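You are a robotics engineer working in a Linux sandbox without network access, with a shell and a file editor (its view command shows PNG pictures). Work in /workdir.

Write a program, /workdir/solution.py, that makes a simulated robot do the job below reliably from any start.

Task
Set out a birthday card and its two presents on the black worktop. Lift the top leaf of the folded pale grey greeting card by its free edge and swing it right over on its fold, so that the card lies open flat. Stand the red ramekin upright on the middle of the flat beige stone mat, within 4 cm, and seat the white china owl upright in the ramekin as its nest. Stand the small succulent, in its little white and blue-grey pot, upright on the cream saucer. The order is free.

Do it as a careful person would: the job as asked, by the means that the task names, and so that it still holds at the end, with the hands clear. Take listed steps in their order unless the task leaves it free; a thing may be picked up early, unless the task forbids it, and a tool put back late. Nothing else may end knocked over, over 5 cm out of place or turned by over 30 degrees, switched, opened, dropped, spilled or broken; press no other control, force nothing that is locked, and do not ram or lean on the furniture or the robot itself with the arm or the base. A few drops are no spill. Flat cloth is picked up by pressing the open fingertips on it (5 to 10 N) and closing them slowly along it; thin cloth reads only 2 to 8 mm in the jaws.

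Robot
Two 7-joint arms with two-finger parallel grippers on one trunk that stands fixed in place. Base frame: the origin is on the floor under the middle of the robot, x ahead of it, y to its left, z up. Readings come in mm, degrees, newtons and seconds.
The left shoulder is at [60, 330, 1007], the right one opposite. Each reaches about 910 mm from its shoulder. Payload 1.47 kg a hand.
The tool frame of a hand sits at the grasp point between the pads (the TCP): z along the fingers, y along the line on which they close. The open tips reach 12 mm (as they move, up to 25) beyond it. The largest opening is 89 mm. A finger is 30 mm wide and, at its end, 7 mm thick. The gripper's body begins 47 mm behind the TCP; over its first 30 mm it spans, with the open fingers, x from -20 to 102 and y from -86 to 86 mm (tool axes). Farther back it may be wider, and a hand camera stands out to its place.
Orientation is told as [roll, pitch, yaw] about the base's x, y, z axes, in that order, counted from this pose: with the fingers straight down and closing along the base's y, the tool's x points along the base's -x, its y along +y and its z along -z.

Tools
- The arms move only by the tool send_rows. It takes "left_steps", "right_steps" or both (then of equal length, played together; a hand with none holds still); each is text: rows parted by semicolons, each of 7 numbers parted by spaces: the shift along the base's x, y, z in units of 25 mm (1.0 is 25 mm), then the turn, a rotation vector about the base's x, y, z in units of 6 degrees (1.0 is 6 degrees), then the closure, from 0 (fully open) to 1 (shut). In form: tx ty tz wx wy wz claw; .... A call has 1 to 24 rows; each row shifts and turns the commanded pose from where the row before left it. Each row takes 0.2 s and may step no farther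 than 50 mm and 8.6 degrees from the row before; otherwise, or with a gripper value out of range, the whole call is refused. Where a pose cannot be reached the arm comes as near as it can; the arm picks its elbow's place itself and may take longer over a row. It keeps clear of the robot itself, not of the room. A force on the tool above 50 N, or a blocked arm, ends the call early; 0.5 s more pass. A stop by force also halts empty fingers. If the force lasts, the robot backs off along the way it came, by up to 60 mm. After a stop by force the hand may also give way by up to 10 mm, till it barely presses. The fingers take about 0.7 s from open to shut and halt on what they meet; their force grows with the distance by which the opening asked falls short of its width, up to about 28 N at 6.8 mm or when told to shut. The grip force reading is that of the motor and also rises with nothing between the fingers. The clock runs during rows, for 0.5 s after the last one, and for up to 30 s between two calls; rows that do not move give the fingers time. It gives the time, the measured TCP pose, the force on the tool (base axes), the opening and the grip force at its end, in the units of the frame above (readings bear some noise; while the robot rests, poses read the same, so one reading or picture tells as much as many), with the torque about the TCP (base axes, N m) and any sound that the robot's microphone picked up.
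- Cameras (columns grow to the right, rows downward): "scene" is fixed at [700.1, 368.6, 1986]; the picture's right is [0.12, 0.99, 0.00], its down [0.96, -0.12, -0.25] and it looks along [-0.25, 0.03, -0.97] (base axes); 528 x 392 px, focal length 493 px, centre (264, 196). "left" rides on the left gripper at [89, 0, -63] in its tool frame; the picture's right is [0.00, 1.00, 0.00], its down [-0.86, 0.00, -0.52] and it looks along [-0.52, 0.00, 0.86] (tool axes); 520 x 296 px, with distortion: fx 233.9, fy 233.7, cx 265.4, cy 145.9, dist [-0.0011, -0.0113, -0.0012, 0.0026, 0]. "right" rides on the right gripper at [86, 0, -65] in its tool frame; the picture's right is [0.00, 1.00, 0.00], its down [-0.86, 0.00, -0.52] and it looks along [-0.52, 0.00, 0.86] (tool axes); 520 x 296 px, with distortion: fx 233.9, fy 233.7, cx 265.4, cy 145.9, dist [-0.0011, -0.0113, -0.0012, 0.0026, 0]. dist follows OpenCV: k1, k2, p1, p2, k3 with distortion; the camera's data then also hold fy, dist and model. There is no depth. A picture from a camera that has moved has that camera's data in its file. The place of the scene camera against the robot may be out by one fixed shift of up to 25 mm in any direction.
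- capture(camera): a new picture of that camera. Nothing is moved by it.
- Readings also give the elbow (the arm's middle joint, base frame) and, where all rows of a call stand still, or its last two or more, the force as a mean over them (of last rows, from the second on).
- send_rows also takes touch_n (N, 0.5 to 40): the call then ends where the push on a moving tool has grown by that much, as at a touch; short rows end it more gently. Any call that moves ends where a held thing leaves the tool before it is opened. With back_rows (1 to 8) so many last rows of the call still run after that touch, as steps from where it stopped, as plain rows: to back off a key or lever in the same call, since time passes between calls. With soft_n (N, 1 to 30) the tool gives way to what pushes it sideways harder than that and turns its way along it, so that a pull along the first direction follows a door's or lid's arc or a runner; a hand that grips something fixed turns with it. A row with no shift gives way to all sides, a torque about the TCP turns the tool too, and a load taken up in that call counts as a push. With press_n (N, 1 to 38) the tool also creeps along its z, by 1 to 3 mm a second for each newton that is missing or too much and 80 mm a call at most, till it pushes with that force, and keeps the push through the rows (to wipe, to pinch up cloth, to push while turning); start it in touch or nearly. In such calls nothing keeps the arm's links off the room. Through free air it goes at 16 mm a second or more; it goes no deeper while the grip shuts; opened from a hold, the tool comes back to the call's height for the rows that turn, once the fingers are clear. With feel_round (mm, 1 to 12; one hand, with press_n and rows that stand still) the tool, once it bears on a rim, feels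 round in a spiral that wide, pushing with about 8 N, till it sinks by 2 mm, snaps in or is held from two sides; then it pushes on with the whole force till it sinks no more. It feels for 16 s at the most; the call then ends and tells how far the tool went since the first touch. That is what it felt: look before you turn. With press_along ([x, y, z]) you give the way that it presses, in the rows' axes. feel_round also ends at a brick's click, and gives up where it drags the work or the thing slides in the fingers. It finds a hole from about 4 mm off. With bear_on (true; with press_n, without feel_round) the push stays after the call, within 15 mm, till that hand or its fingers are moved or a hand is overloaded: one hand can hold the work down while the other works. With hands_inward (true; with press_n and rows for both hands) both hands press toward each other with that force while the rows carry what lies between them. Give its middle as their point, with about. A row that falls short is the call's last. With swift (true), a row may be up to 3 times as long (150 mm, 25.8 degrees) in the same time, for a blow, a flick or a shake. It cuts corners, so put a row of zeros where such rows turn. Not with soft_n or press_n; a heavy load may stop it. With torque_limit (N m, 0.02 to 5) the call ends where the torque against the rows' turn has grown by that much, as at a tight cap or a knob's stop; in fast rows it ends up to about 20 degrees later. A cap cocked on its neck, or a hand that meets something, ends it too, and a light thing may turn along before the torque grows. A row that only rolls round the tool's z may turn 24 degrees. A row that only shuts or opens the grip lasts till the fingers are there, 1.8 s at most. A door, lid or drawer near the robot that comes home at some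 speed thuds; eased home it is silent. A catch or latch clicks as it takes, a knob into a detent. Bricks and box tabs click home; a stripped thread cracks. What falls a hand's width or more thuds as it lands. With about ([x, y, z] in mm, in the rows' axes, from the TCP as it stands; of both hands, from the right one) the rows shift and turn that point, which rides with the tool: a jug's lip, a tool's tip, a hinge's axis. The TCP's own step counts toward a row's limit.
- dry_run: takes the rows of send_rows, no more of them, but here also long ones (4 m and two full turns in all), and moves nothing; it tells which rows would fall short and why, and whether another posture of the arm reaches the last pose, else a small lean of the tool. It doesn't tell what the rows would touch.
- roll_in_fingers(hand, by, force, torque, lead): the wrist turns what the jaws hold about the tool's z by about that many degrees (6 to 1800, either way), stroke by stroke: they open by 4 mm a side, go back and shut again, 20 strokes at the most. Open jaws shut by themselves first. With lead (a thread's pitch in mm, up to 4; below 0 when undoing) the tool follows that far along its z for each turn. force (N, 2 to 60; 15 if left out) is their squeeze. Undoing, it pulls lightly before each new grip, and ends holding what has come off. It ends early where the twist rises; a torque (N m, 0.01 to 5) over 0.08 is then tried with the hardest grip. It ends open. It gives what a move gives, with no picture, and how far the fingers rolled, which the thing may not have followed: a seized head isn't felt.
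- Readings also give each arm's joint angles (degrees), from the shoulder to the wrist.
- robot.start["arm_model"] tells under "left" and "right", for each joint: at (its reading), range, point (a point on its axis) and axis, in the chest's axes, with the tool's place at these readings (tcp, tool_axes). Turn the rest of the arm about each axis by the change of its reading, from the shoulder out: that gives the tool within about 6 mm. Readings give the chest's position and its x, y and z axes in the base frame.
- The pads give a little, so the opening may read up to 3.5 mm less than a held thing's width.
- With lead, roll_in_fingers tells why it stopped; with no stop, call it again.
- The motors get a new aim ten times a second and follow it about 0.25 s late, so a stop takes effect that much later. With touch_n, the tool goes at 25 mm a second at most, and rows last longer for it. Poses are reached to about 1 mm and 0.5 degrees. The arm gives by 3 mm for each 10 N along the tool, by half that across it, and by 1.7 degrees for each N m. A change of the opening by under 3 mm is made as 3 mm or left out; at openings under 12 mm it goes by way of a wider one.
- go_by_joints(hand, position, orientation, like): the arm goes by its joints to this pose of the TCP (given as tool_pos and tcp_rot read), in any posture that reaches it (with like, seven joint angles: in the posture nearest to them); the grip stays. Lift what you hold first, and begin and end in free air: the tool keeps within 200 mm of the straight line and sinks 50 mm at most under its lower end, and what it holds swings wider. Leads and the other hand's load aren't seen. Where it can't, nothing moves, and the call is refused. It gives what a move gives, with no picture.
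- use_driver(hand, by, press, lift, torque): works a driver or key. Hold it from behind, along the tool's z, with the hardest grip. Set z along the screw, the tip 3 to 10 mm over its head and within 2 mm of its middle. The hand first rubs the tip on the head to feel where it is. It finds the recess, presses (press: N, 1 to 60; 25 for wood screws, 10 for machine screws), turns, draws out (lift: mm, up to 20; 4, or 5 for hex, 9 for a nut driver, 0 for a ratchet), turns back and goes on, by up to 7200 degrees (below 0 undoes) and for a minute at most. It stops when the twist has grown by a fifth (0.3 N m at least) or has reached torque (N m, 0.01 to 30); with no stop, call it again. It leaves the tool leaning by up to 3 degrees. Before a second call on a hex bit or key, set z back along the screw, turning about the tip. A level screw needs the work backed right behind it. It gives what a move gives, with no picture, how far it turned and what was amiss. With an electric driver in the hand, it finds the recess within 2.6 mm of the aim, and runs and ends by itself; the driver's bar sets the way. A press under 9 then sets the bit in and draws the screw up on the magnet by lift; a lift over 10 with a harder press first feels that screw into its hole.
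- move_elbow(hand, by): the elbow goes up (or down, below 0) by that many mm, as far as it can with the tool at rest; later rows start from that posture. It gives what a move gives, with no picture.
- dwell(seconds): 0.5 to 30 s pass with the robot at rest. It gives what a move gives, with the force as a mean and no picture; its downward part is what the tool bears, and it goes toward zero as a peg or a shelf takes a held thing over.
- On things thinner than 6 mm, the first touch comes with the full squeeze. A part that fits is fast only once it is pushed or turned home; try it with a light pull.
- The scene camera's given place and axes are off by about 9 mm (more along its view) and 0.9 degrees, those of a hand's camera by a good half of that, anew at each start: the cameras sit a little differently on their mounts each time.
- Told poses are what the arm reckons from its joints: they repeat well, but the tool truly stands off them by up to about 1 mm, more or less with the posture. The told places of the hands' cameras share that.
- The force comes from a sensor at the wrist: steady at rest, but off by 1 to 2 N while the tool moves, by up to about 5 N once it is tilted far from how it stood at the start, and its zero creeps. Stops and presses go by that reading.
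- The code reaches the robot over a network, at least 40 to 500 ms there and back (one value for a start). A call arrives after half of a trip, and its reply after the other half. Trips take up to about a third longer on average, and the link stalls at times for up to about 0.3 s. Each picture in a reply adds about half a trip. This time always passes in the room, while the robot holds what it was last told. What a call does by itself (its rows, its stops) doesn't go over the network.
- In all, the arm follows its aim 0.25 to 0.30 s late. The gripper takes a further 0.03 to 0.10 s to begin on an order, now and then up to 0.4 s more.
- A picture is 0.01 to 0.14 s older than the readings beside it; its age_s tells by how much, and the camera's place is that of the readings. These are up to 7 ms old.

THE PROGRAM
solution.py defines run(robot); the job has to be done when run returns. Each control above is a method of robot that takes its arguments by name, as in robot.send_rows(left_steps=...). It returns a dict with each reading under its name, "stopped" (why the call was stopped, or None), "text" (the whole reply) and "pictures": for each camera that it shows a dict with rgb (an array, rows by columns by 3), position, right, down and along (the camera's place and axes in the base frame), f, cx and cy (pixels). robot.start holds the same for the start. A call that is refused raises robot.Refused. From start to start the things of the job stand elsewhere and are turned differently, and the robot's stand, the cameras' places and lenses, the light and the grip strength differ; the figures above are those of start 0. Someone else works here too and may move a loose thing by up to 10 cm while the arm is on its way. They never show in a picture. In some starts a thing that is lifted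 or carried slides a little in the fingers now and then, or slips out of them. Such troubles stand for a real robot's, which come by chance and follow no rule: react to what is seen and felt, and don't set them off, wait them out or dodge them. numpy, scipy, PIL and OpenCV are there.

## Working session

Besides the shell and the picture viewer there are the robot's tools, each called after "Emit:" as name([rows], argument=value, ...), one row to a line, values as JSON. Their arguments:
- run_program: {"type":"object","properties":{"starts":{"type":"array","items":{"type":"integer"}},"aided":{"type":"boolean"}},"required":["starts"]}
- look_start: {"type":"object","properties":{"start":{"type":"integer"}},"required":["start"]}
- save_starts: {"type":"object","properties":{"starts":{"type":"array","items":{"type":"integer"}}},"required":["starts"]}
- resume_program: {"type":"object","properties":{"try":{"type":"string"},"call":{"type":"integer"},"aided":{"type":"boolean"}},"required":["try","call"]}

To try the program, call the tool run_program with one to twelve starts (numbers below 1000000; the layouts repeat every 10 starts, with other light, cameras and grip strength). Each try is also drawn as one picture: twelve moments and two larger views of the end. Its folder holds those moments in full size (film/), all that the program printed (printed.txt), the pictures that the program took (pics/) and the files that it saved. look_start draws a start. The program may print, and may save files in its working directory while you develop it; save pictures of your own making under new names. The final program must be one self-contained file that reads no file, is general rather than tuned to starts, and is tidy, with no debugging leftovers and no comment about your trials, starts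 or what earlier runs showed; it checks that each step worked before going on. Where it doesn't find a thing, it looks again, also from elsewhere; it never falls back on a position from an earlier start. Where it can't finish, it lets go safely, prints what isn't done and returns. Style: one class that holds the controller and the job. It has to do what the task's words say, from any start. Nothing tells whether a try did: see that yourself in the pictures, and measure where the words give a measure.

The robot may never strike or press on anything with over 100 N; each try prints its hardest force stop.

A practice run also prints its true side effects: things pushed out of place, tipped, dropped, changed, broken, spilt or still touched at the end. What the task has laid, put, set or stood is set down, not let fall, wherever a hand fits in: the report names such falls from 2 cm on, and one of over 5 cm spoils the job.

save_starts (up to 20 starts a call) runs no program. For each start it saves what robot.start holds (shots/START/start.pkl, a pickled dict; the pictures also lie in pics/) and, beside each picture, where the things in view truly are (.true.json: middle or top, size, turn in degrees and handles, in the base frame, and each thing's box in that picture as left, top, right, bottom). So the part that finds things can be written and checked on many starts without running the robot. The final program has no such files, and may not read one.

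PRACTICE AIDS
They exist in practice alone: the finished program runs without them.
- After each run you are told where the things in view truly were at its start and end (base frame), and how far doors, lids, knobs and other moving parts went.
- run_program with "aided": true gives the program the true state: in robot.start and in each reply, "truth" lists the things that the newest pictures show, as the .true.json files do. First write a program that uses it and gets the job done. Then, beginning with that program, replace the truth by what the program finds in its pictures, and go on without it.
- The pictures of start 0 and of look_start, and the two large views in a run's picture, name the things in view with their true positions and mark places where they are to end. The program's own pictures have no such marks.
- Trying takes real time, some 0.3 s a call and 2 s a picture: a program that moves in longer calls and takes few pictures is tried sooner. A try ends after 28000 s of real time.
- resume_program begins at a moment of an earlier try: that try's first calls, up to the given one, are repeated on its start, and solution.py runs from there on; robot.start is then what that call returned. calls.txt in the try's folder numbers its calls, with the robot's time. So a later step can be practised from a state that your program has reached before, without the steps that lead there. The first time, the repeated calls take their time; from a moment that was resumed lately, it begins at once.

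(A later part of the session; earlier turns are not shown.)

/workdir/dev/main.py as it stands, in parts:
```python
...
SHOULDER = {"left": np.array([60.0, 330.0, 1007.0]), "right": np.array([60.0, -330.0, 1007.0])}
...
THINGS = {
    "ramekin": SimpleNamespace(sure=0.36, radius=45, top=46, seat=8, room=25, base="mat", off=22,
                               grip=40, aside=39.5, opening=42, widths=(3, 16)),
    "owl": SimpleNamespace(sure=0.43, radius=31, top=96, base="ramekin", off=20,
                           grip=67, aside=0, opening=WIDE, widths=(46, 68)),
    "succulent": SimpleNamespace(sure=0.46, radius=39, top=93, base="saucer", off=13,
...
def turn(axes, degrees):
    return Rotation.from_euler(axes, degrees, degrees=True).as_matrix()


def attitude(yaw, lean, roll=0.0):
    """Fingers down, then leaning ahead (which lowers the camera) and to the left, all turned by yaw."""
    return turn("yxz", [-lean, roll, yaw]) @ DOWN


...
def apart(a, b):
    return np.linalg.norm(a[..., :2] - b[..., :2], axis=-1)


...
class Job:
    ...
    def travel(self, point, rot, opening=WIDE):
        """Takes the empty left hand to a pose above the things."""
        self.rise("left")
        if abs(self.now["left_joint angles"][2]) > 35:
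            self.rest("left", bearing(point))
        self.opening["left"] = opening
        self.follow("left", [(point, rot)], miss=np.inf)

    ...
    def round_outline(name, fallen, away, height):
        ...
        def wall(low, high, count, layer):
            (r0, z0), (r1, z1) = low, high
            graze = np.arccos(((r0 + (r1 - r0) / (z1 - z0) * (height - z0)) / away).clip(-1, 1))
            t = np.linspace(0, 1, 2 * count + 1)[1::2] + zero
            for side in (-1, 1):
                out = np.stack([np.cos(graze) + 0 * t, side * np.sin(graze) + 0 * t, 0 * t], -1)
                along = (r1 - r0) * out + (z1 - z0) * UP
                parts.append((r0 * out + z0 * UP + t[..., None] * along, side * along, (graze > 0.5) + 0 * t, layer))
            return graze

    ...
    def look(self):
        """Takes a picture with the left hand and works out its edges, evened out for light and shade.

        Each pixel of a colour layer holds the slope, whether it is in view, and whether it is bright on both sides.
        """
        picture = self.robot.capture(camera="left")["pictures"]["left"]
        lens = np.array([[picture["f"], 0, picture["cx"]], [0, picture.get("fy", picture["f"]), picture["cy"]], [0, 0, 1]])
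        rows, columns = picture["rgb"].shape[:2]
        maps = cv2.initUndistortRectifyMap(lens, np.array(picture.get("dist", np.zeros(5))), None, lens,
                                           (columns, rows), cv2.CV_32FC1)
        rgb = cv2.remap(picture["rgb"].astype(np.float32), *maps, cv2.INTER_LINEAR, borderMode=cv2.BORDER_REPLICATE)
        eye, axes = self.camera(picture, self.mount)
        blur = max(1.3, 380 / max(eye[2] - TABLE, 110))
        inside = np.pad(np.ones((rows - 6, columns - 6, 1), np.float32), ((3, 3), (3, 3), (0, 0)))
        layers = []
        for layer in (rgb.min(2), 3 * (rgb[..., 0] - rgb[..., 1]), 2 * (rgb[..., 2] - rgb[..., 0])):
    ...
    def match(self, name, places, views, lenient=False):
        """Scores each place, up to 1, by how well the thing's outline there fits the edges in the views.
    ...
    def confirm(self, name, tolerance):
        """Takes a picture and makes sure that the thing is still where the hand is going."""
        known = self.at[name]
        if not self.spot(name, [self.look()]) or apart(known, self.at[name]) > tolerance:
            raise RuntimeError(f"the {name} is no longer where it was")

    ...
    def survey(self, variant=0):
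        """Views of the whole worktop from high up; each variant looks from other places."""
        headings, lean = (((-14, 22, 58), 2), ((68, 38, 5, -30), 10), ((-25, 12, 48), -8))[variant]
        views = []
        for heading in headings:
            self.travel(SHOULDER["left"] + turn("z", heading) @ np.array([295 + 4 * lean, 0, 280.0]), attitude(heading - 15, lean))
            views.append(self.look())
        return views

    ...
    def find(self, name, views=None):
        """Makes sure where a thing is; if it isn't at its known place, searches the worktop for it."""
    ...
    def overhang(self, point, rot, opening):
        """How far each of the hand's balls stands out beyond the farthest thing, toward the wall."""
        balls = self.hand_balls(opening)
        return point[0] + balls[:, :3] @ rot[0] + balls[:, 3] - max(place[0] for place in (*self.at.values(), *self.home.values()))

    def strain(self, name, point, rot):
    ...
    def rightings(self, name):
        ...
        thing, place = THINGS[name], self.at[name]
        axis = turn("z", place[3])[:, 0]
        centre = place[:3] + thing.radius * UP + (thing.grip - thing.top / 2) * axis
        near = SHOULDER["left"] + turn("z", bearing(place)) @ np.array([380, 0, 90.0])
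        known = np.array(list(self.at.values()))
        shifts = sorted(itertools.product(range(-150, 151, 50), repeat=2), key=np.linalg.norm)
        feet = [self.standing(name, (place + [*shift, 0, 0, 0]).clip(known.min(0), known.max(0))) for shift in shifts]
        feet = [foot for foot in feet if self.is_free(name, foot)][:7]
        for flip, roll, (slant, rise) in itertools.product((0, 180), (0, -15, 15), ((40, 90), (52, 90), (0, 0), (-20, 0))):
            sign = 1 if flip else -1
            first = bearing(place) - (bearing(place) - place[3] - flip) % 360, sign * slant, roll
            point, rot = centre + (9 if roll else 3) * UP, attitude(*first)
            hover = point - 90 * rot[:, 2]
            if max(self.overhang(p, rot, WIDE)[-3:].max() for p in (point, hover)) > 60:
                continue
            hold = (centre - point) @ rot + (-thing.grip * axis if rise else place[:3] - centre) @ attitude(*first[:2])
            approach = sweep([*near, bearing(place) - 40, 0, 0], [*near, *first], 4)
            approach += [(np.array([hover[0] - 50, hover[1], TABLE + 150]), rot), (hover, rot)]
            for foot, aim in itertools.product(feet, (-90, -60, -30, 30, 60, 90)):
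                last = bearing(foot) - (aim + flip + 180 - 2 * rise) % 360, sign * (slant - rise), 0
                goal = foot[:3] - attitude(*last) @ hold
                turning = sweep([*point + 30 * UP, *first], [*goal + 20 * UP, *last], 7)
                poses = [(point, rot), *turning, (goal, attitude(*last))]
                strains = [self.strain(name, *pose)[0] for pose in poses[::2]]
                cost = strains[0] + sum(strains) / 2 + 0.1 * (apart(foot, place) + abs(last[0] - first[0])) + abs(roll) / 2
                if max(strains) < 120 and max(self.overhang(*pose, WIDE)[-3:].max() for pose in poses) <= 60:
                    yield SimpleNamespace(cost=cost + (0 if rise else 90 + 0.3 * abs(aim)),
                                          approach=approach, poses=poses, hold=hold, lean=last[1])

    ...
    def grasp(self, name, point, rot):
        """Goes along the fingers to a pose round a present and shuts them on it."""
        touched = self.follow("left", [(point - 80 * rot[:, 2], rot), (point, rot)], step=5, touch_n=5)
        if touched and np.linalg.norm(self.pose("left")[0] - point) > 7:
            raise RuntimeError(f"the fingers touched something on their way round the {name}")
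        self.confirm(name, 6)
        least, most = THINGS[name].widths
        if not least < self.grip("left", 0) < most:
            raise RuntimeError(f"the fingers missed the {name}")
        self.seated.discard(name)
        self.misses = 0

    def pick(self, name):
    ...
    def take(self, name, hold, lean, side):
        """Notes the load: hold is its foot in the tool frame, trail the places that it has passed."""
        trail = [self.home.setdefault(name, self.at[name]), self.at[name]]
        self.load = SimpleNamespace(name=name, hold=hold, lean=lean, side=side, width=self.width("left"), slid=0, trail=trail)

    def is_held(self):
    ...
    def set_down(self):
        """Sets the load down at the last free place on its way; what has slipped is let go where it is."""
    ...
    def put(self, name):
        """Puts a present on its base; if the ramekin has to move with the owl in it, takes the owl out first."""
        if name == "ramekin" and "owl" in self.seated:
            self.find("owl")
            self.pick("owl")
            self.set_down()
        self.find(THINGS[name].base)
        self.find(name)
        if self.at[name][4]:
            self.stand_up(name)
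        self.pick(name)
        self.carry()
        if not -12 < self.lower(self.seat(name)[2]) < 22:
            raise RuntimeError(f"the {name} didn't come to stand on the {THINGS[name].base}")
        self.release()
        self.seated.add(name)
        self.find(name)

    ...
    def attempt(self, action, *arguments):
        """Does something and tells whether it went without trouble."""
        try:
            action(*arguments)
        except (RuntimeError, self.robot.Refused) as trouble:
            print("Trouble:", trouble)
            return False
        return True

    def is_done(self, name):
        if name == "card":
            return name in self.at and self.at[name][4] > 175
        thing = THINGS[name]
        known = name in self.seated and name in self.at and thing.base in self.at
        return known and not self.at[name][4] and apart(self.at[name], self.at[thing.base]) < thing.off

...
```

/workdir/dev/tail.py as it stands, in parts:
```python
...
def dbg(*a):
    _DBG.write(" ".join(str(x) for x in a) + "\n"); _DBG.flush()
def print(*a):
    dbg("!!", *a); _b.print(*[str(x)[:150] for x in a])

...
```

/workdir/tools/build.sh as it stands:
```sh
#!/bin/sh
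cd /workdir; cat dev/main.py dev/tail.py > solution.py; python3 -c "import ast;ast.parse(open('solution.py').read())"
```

View /workdir/view/a.png

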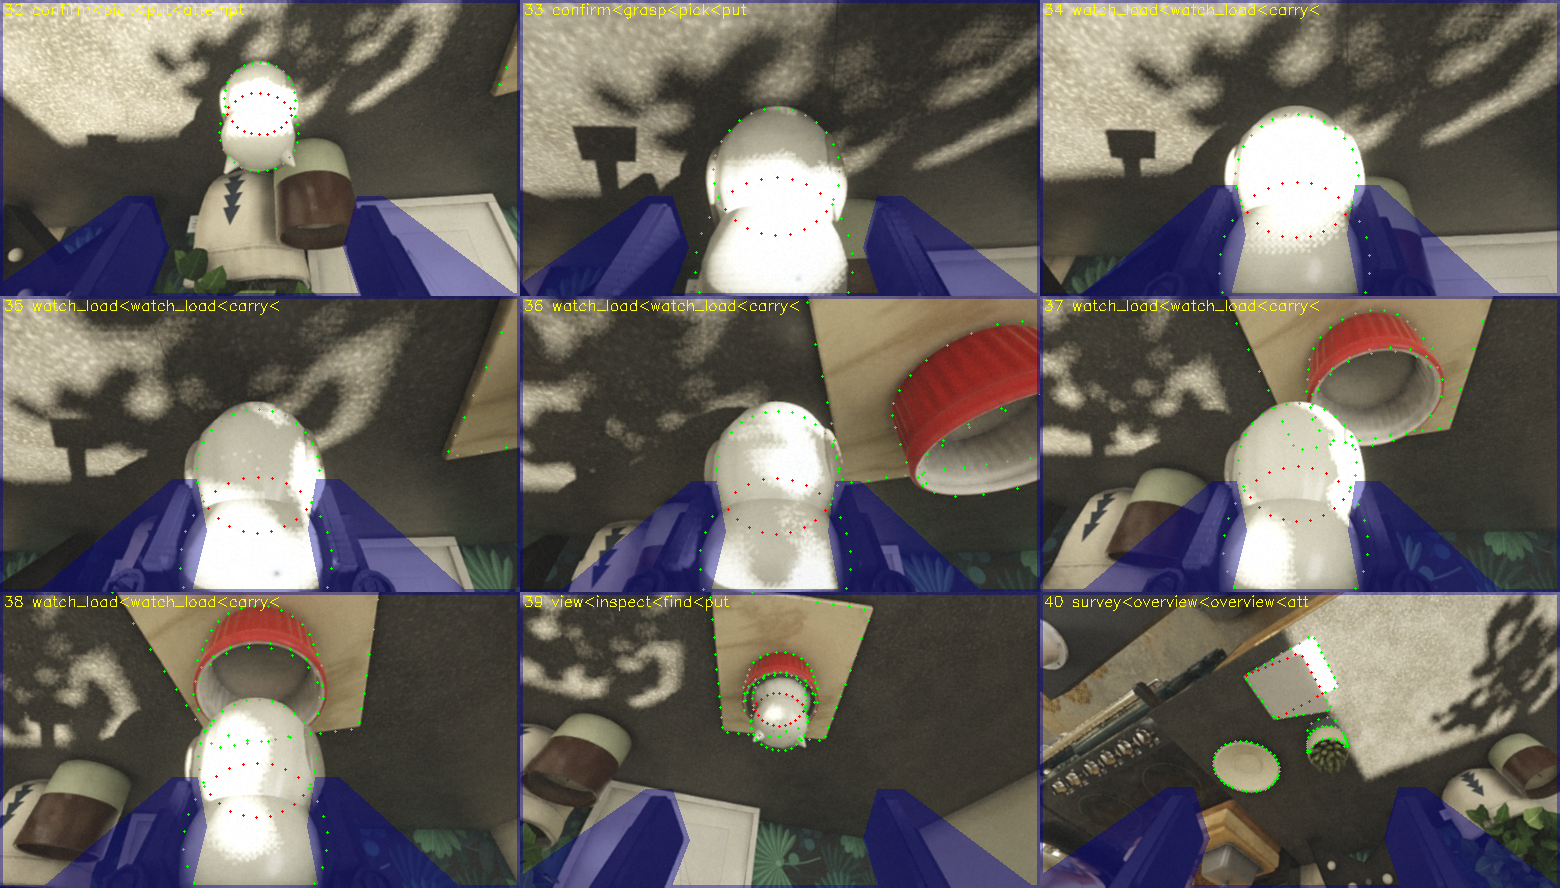

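```bash
cd /workdir; python3 - <<'E'
import glob,re,collections,numpy as np
R=collections.defaultdict(list)
for f in glob.glob('runs/02[1245]*/dbg.txt')+glob.glob('runs/014*/dbg.txt'):
    L=open(f).read().split('\n')
    for i,l in enumerate(L[:-1]):
        m=re.match(r'#\d+ t=\S+ (confirm<pick|confirm<grasp<pick|view<inspect<find<put)',l)
        if not m: continue
        k=re.match(r'\s+spot (\w+) seen (\S+) (\S+) err \[(.*?)\]',L[i+1])
        if k:
            e=np.array(k[4].split(),float)
            if np.abs(e).max()<25: R[k[1],m[1]].append([float(k[2]),*e[:2],np.hypot(*e[:2])])
np.set_printoptions(precision=1,suppress=True)
for k,v in sorted(R.items()):
    v=np.array(v); print(k,len(v),'mean',v[:,1:3].mean(0),'err p50/p90/max',np.percentile(v[:,3],[50,90,100]),'score p10',np.percentile(v[:,0],10).round(2))
E
```

```text
('mat', 'view<inspect<find<put') 53 mean [-2.1  0.4] err p50/p90/max [ 2.  10.4 10.9] score p10 0.66
('owl', 'confirm<grasp<pick') 37 mean [ 4.  -0.2] err p50/p90/max [ 1.7 17.9 19. ] score p10 0.48
('owl', 'confirm<pick') 70 mean [1.1 0. ] err p50/p90/max [ 1.6 10.8 13.1] score p10 0.47
('owl', 'view<inspect<find<put') 101 mean [0.9 3.6] err p50/p90/max [ 2.1 19.  20.4] score p10 0.24
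('ramekin', 'confirm<grasp<pick') 30 mean [-0.2  0.3] err p50/p90/max [1.  1.9 2.8] score p10 0.42
('ramekin', 'confirm<pick') 45 mean [-0.4  0.4] err p50/p90/max [0.9 1.7 2.5] score p10 0.62
('ramekin', 'view<inspect<find<put') 129 mean [-0.3  0.2] err p50/p90/max [0.8 1.5 2.5] score p10 0.53
('saucer', 'view<inspect<find<put') 32 mean [-0.4  0.1] err p50/p90/max [ 1.1  1.8 10.2] score p10 0.86
('succulent', 'confirm<grasp<pick') 25 mean [ 0.9 -0.4] err p50/p90/max [1.2 2.2 2.4] score p10 0.56
('succulent', 'confirm<pick') 38 mean [0.1 0.2] err p50/p90/max [ 0.8  4.2 11.2] score p10 0.59
('succulent', 'view<inspect<find<put') 63 mean [-0.4  0.3] err p50/p90/max [ 1.1  1.9 10.7] score p10 0.58
```

```bash
cd /workdir; for f in runs/02[245]*/dbg.txt; do awk -v f=$(basename $(dirname $f)) '/^#.*confirm<pick/{m="hover"; next} /^#.*confirm<grasp<pick/{m="grasp"; next} /spot owl seen/&&m{sub(/.*seen /,""); sub(/\].*/,""); o=o" | "m" "$0} {m=""} END{print f, substr(o,1,170)}' $f; done
```

```text
022_start90  | hover 0.62 0.62 err [ 1.2 -0.2  0.  | hover 0.56 0.56 err [ 0.8 -0.6  0.  | grasp 0.59 0.59 err [ 1.3 -2.3  0. 
022_start91  | hover 0.69 0.69 err [0.  0.9 0.  | grasp 0.65 0.68 err [0.9 0.4 0. 
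022_start92  | hover 0.64 0.64 err [-0.7 -0.5  0.  | grasp 0.57 0.57 err [ 1.2 -2.2  0. 
022_start93  | hover 0.69 0.69 err [-0.1 -0.9  0.  | grasp 0.54 0.55 err [ 0.8 -0.1  0. 
022_start94  | hover 0.48 0.48 err [2.8 0.2 0.  | grasp 0.48 0.48 err [17.8 -1.1  0.  | hover 0.46 0.46 err [ 1.5 -0.1  0.  | grasp 0.49 0.49 err [19.  -0.6  0.  | hover 0.46 0.46 er
022_start95  | hover 0.7 0.7 err [ 0.8 -0.9  0.  | grasp 0.68 0.68 err [ 0.6 -0.2  0.  | hover 0.67 0.67 err [ 0.6 -0.6  0.  | grasp 0.56 0.62 err [ 0.9 -0.5  0. 
022_start96  | hover 0.66 0.66 err [-0.2  0.3  0.  | grasp 0.64 0.64 err [0.3 0.3 0. 
022_start97  | hover 0.59 0.59 err [-1.   1.1  0.  | grasp 0.53 0.53 err [-0.4  0.6  0. 
022_start98  | hover 0.56 0.56 err [ 1.6 -0.1  0.  | grasp 0.55 0.55 err [ 3.2 -2.2  0. 
022_start99  | hover 0.7 0.7 err [ 1.  -0.1  0.  | grasp 0.59 0.59 err [ 1.8 -0.1  0. 
024_start90  | hover 0.61 0.61 err [ 1.8 -0.1  0.  | grasp 0.52 0.52 err [ 5.4 -3.8  0. 
024_start92  | hover 0.64 0.64 err [-0.3 -0.5  0.  | grasp 0.57 0.58 err [ 1.4 -1.8  0. 
024_start94  | hover 0.46 0.46 err [ 2.1 -0.2  0.  | grasp 0.4 0.4 err [2.1 3.9 0. 
025_start100  | hover 0.62 0.62 err [0.7 0.5 0.  | grasp 0.52 0.55 err [ 0.5 -0.1  0. 
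025_start101  | hover 0.63 0.63 err [-0.6  1.5  0.  | grasp 0.59 0.59 err [1.1 0.  0. 
025_start102  | hover 0.55 0.55 err [ 1.4 -1.2  0.  | hover 0.65 0.65 err [ 1.  -0.9  0.  | grasp 0.55 0.55 err [ 0.8 -1.1  0.  | hover 0.49 0.49 err [0.9 0.3 0.  | grasp 0.45 0.46 er
025_start103  | hover 0.65 0.65 err [ 0.4 -1.4  0.  | grasp 0.52 0.53 err [ 0.6 -0.7  0. 
025_start104  | hover 0.44 0.44 err [ 0.8 -1.5  0.  | grasp 0.39 0.39 err [5.6 1.1 0. 
025_start105  | hover 0.69 0.69 err [1. 0. 0. | grasp 0.63 0.63 err [1.2 0.2 0. 
025_start106  | hover 0.5 0.51 err [0.1 0.3 0.  | grasp 0.49 0.5 err [0.5 0.7 0.  | hover 0.5 0.5 err [-0.4  0.   0.  | grasp 0.49 0.51 err [0.2 0.  0. 
025_start107  | hover 0.65 0.65 err [ 1.6 -0.2  0.  | grasp 0.56 0.56 err [ 1.8 -0.2  0. 
025_start108  | hover 0.58 0.58 err [ 0.2 -1.1  0.  | grasp 0.57 0.57 err [ 1.8 -2.2  0. 
025_start109  | hover 0.69 0.69 err [0.2 0.5 0.  | grasp 0.59 0.59 err [0.6 0.3 0. 
025_start114  | hover 0.62 0.62 err [ 0.8 -0.2  0.  | grasp 0.48 0.49 err [0.4 0.9 0. 
025_start119  | hover 0.71 0.71 err [0.6 1.6 0.  | grasp 0.6 0.6 err [1.2 1.2 0. 
```

```bash
cd /workdir; python3 - <<'E'
p='/workdir/dev/main.py'; s=open(p).read()
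def rep(a,b):
    global s
    assert s.count(a)==1,(s.count(a),a)
    s=s.replace(a,b)
rep('''        self.confirm(name, 6)
        least, most''','''        seen_from_above = self.at[name]
        self.confirm(name, 8)
        self.at[name] = seen_from_above
        least, most''')
rep('base="ramekin", off=20','base="ramekin", off=24')
rep('''        if name == "ramekin" and "owl" in self.seated:
            self.find("owl")
            self.pick("owl")
            self.set_down()
        self.find(THINGS[name].base)
        self.find(name)
        if self.at[name][4]:
''','''        self.find(THINGS[name].base)
        self.find(name)
        if self.is_done(name):
            return
        if name == "ramekin" and "owl" in self.seated:
            self.find("owl")
            self.pick("owl")
            self.set_down()
            self.find(name)
        if self.at[name][4]:
''')
rep('''        except (RuntimeError, self.robot.Refused) as trouble:''','''        except Exception as trouble:''')
rep('''        lens = np.array([[picture["f"], 0, picture["cx"]], [0, picture.get("fy", picture["f"]), picture["cy"]], [0, 0, 1]])
''','''        fx, fy = picture["f"], picture.get("fy", picture["f"])
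        lens = np.array([[fx, 0, picture["cx"]], [0, fy, picture["cy"]], [0, 0, 1]])
''')
rep('''        for side in (-1, 1):
            finger = [(x, side * (half + y), z) for x in (-17, 17) for y, z in ((-1, tip), (10, tip), (-1, -50), (42, -50))]
''','''        profile = (-1, tip), (10, tip), (-1, -50), (42, -50)
        for side in (-1, 1):
            finger = [(x, side * (half + y), z) for x in (-17, 17) for y, z in profile]
''')
rep('''            self.travel(SHOULDER["left"] + turn("z", heading) @ np.array([295 + 4 * lean, 0, 280.0]), attitude(heading - 15, lean))
''','''            point = SHOULDER["left"] + turn("z", heading) @ np.array([295 + 4 * lean, 0, 280.0])
            self.travel(point, attitude(heading - 15, lean))
''')
rep('''        return point[0] + balls[:, :3] @ rot[0] + balls[:, 3] - max(place[0] for place in (*self.at.values(), *self.home.values()))
''','''        farthest = max(place[0] for place in (*self.at.values(), *self.home.values()))
        return point[0] + balls[:, :3] @ rot[0] + balls[:, 3] - farthest
''')
rep('''        for flip, roll, (slant, rise) in itertools.product((0, 180), (0, -15, 15), ((40, 90), (52, 90), (0, 0), (-20, 0))):
''','''        ways = (40, 90), (52, 90), (0, 0), (-20, 0)
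        for flip, roll, (slant, rise) in itertools.product((0, 180), (0, -15, 15), ways):
''')
rep('''                cost = strains[0] + sum(strains) / 2 + 0.1 * (apart(foot, place) + abs(last[0] - first[0])) + abs(roll) / 2
''','''                cost = strains[0] + sum(strains) / 2 + abs(roll) / 2
                cost += 0.1 * (apart(foot, place) + abs(last[0] - first[0]))
''')
rep('''        self.load = SimpleNamespace(name=name, hold=hold, lean=lean, side=side, width=self.width("left"), slid=0, trail=trail)
''','''        self.load = SimpleNamespace(name=name, hold=hold, lean=lean, side=side, trail=trail,
                                    width=self.width("left"), slid=0)
''')
open(p,'w').write(s)
E
awk 'length>120 {print FILENAME": "FNR": "length}' dev/main.py; sh tools/build.sh; python3 -m pyflakes dev/main.py 2>&1 | head
```

```text
python3.13: No module named pyflakes
```

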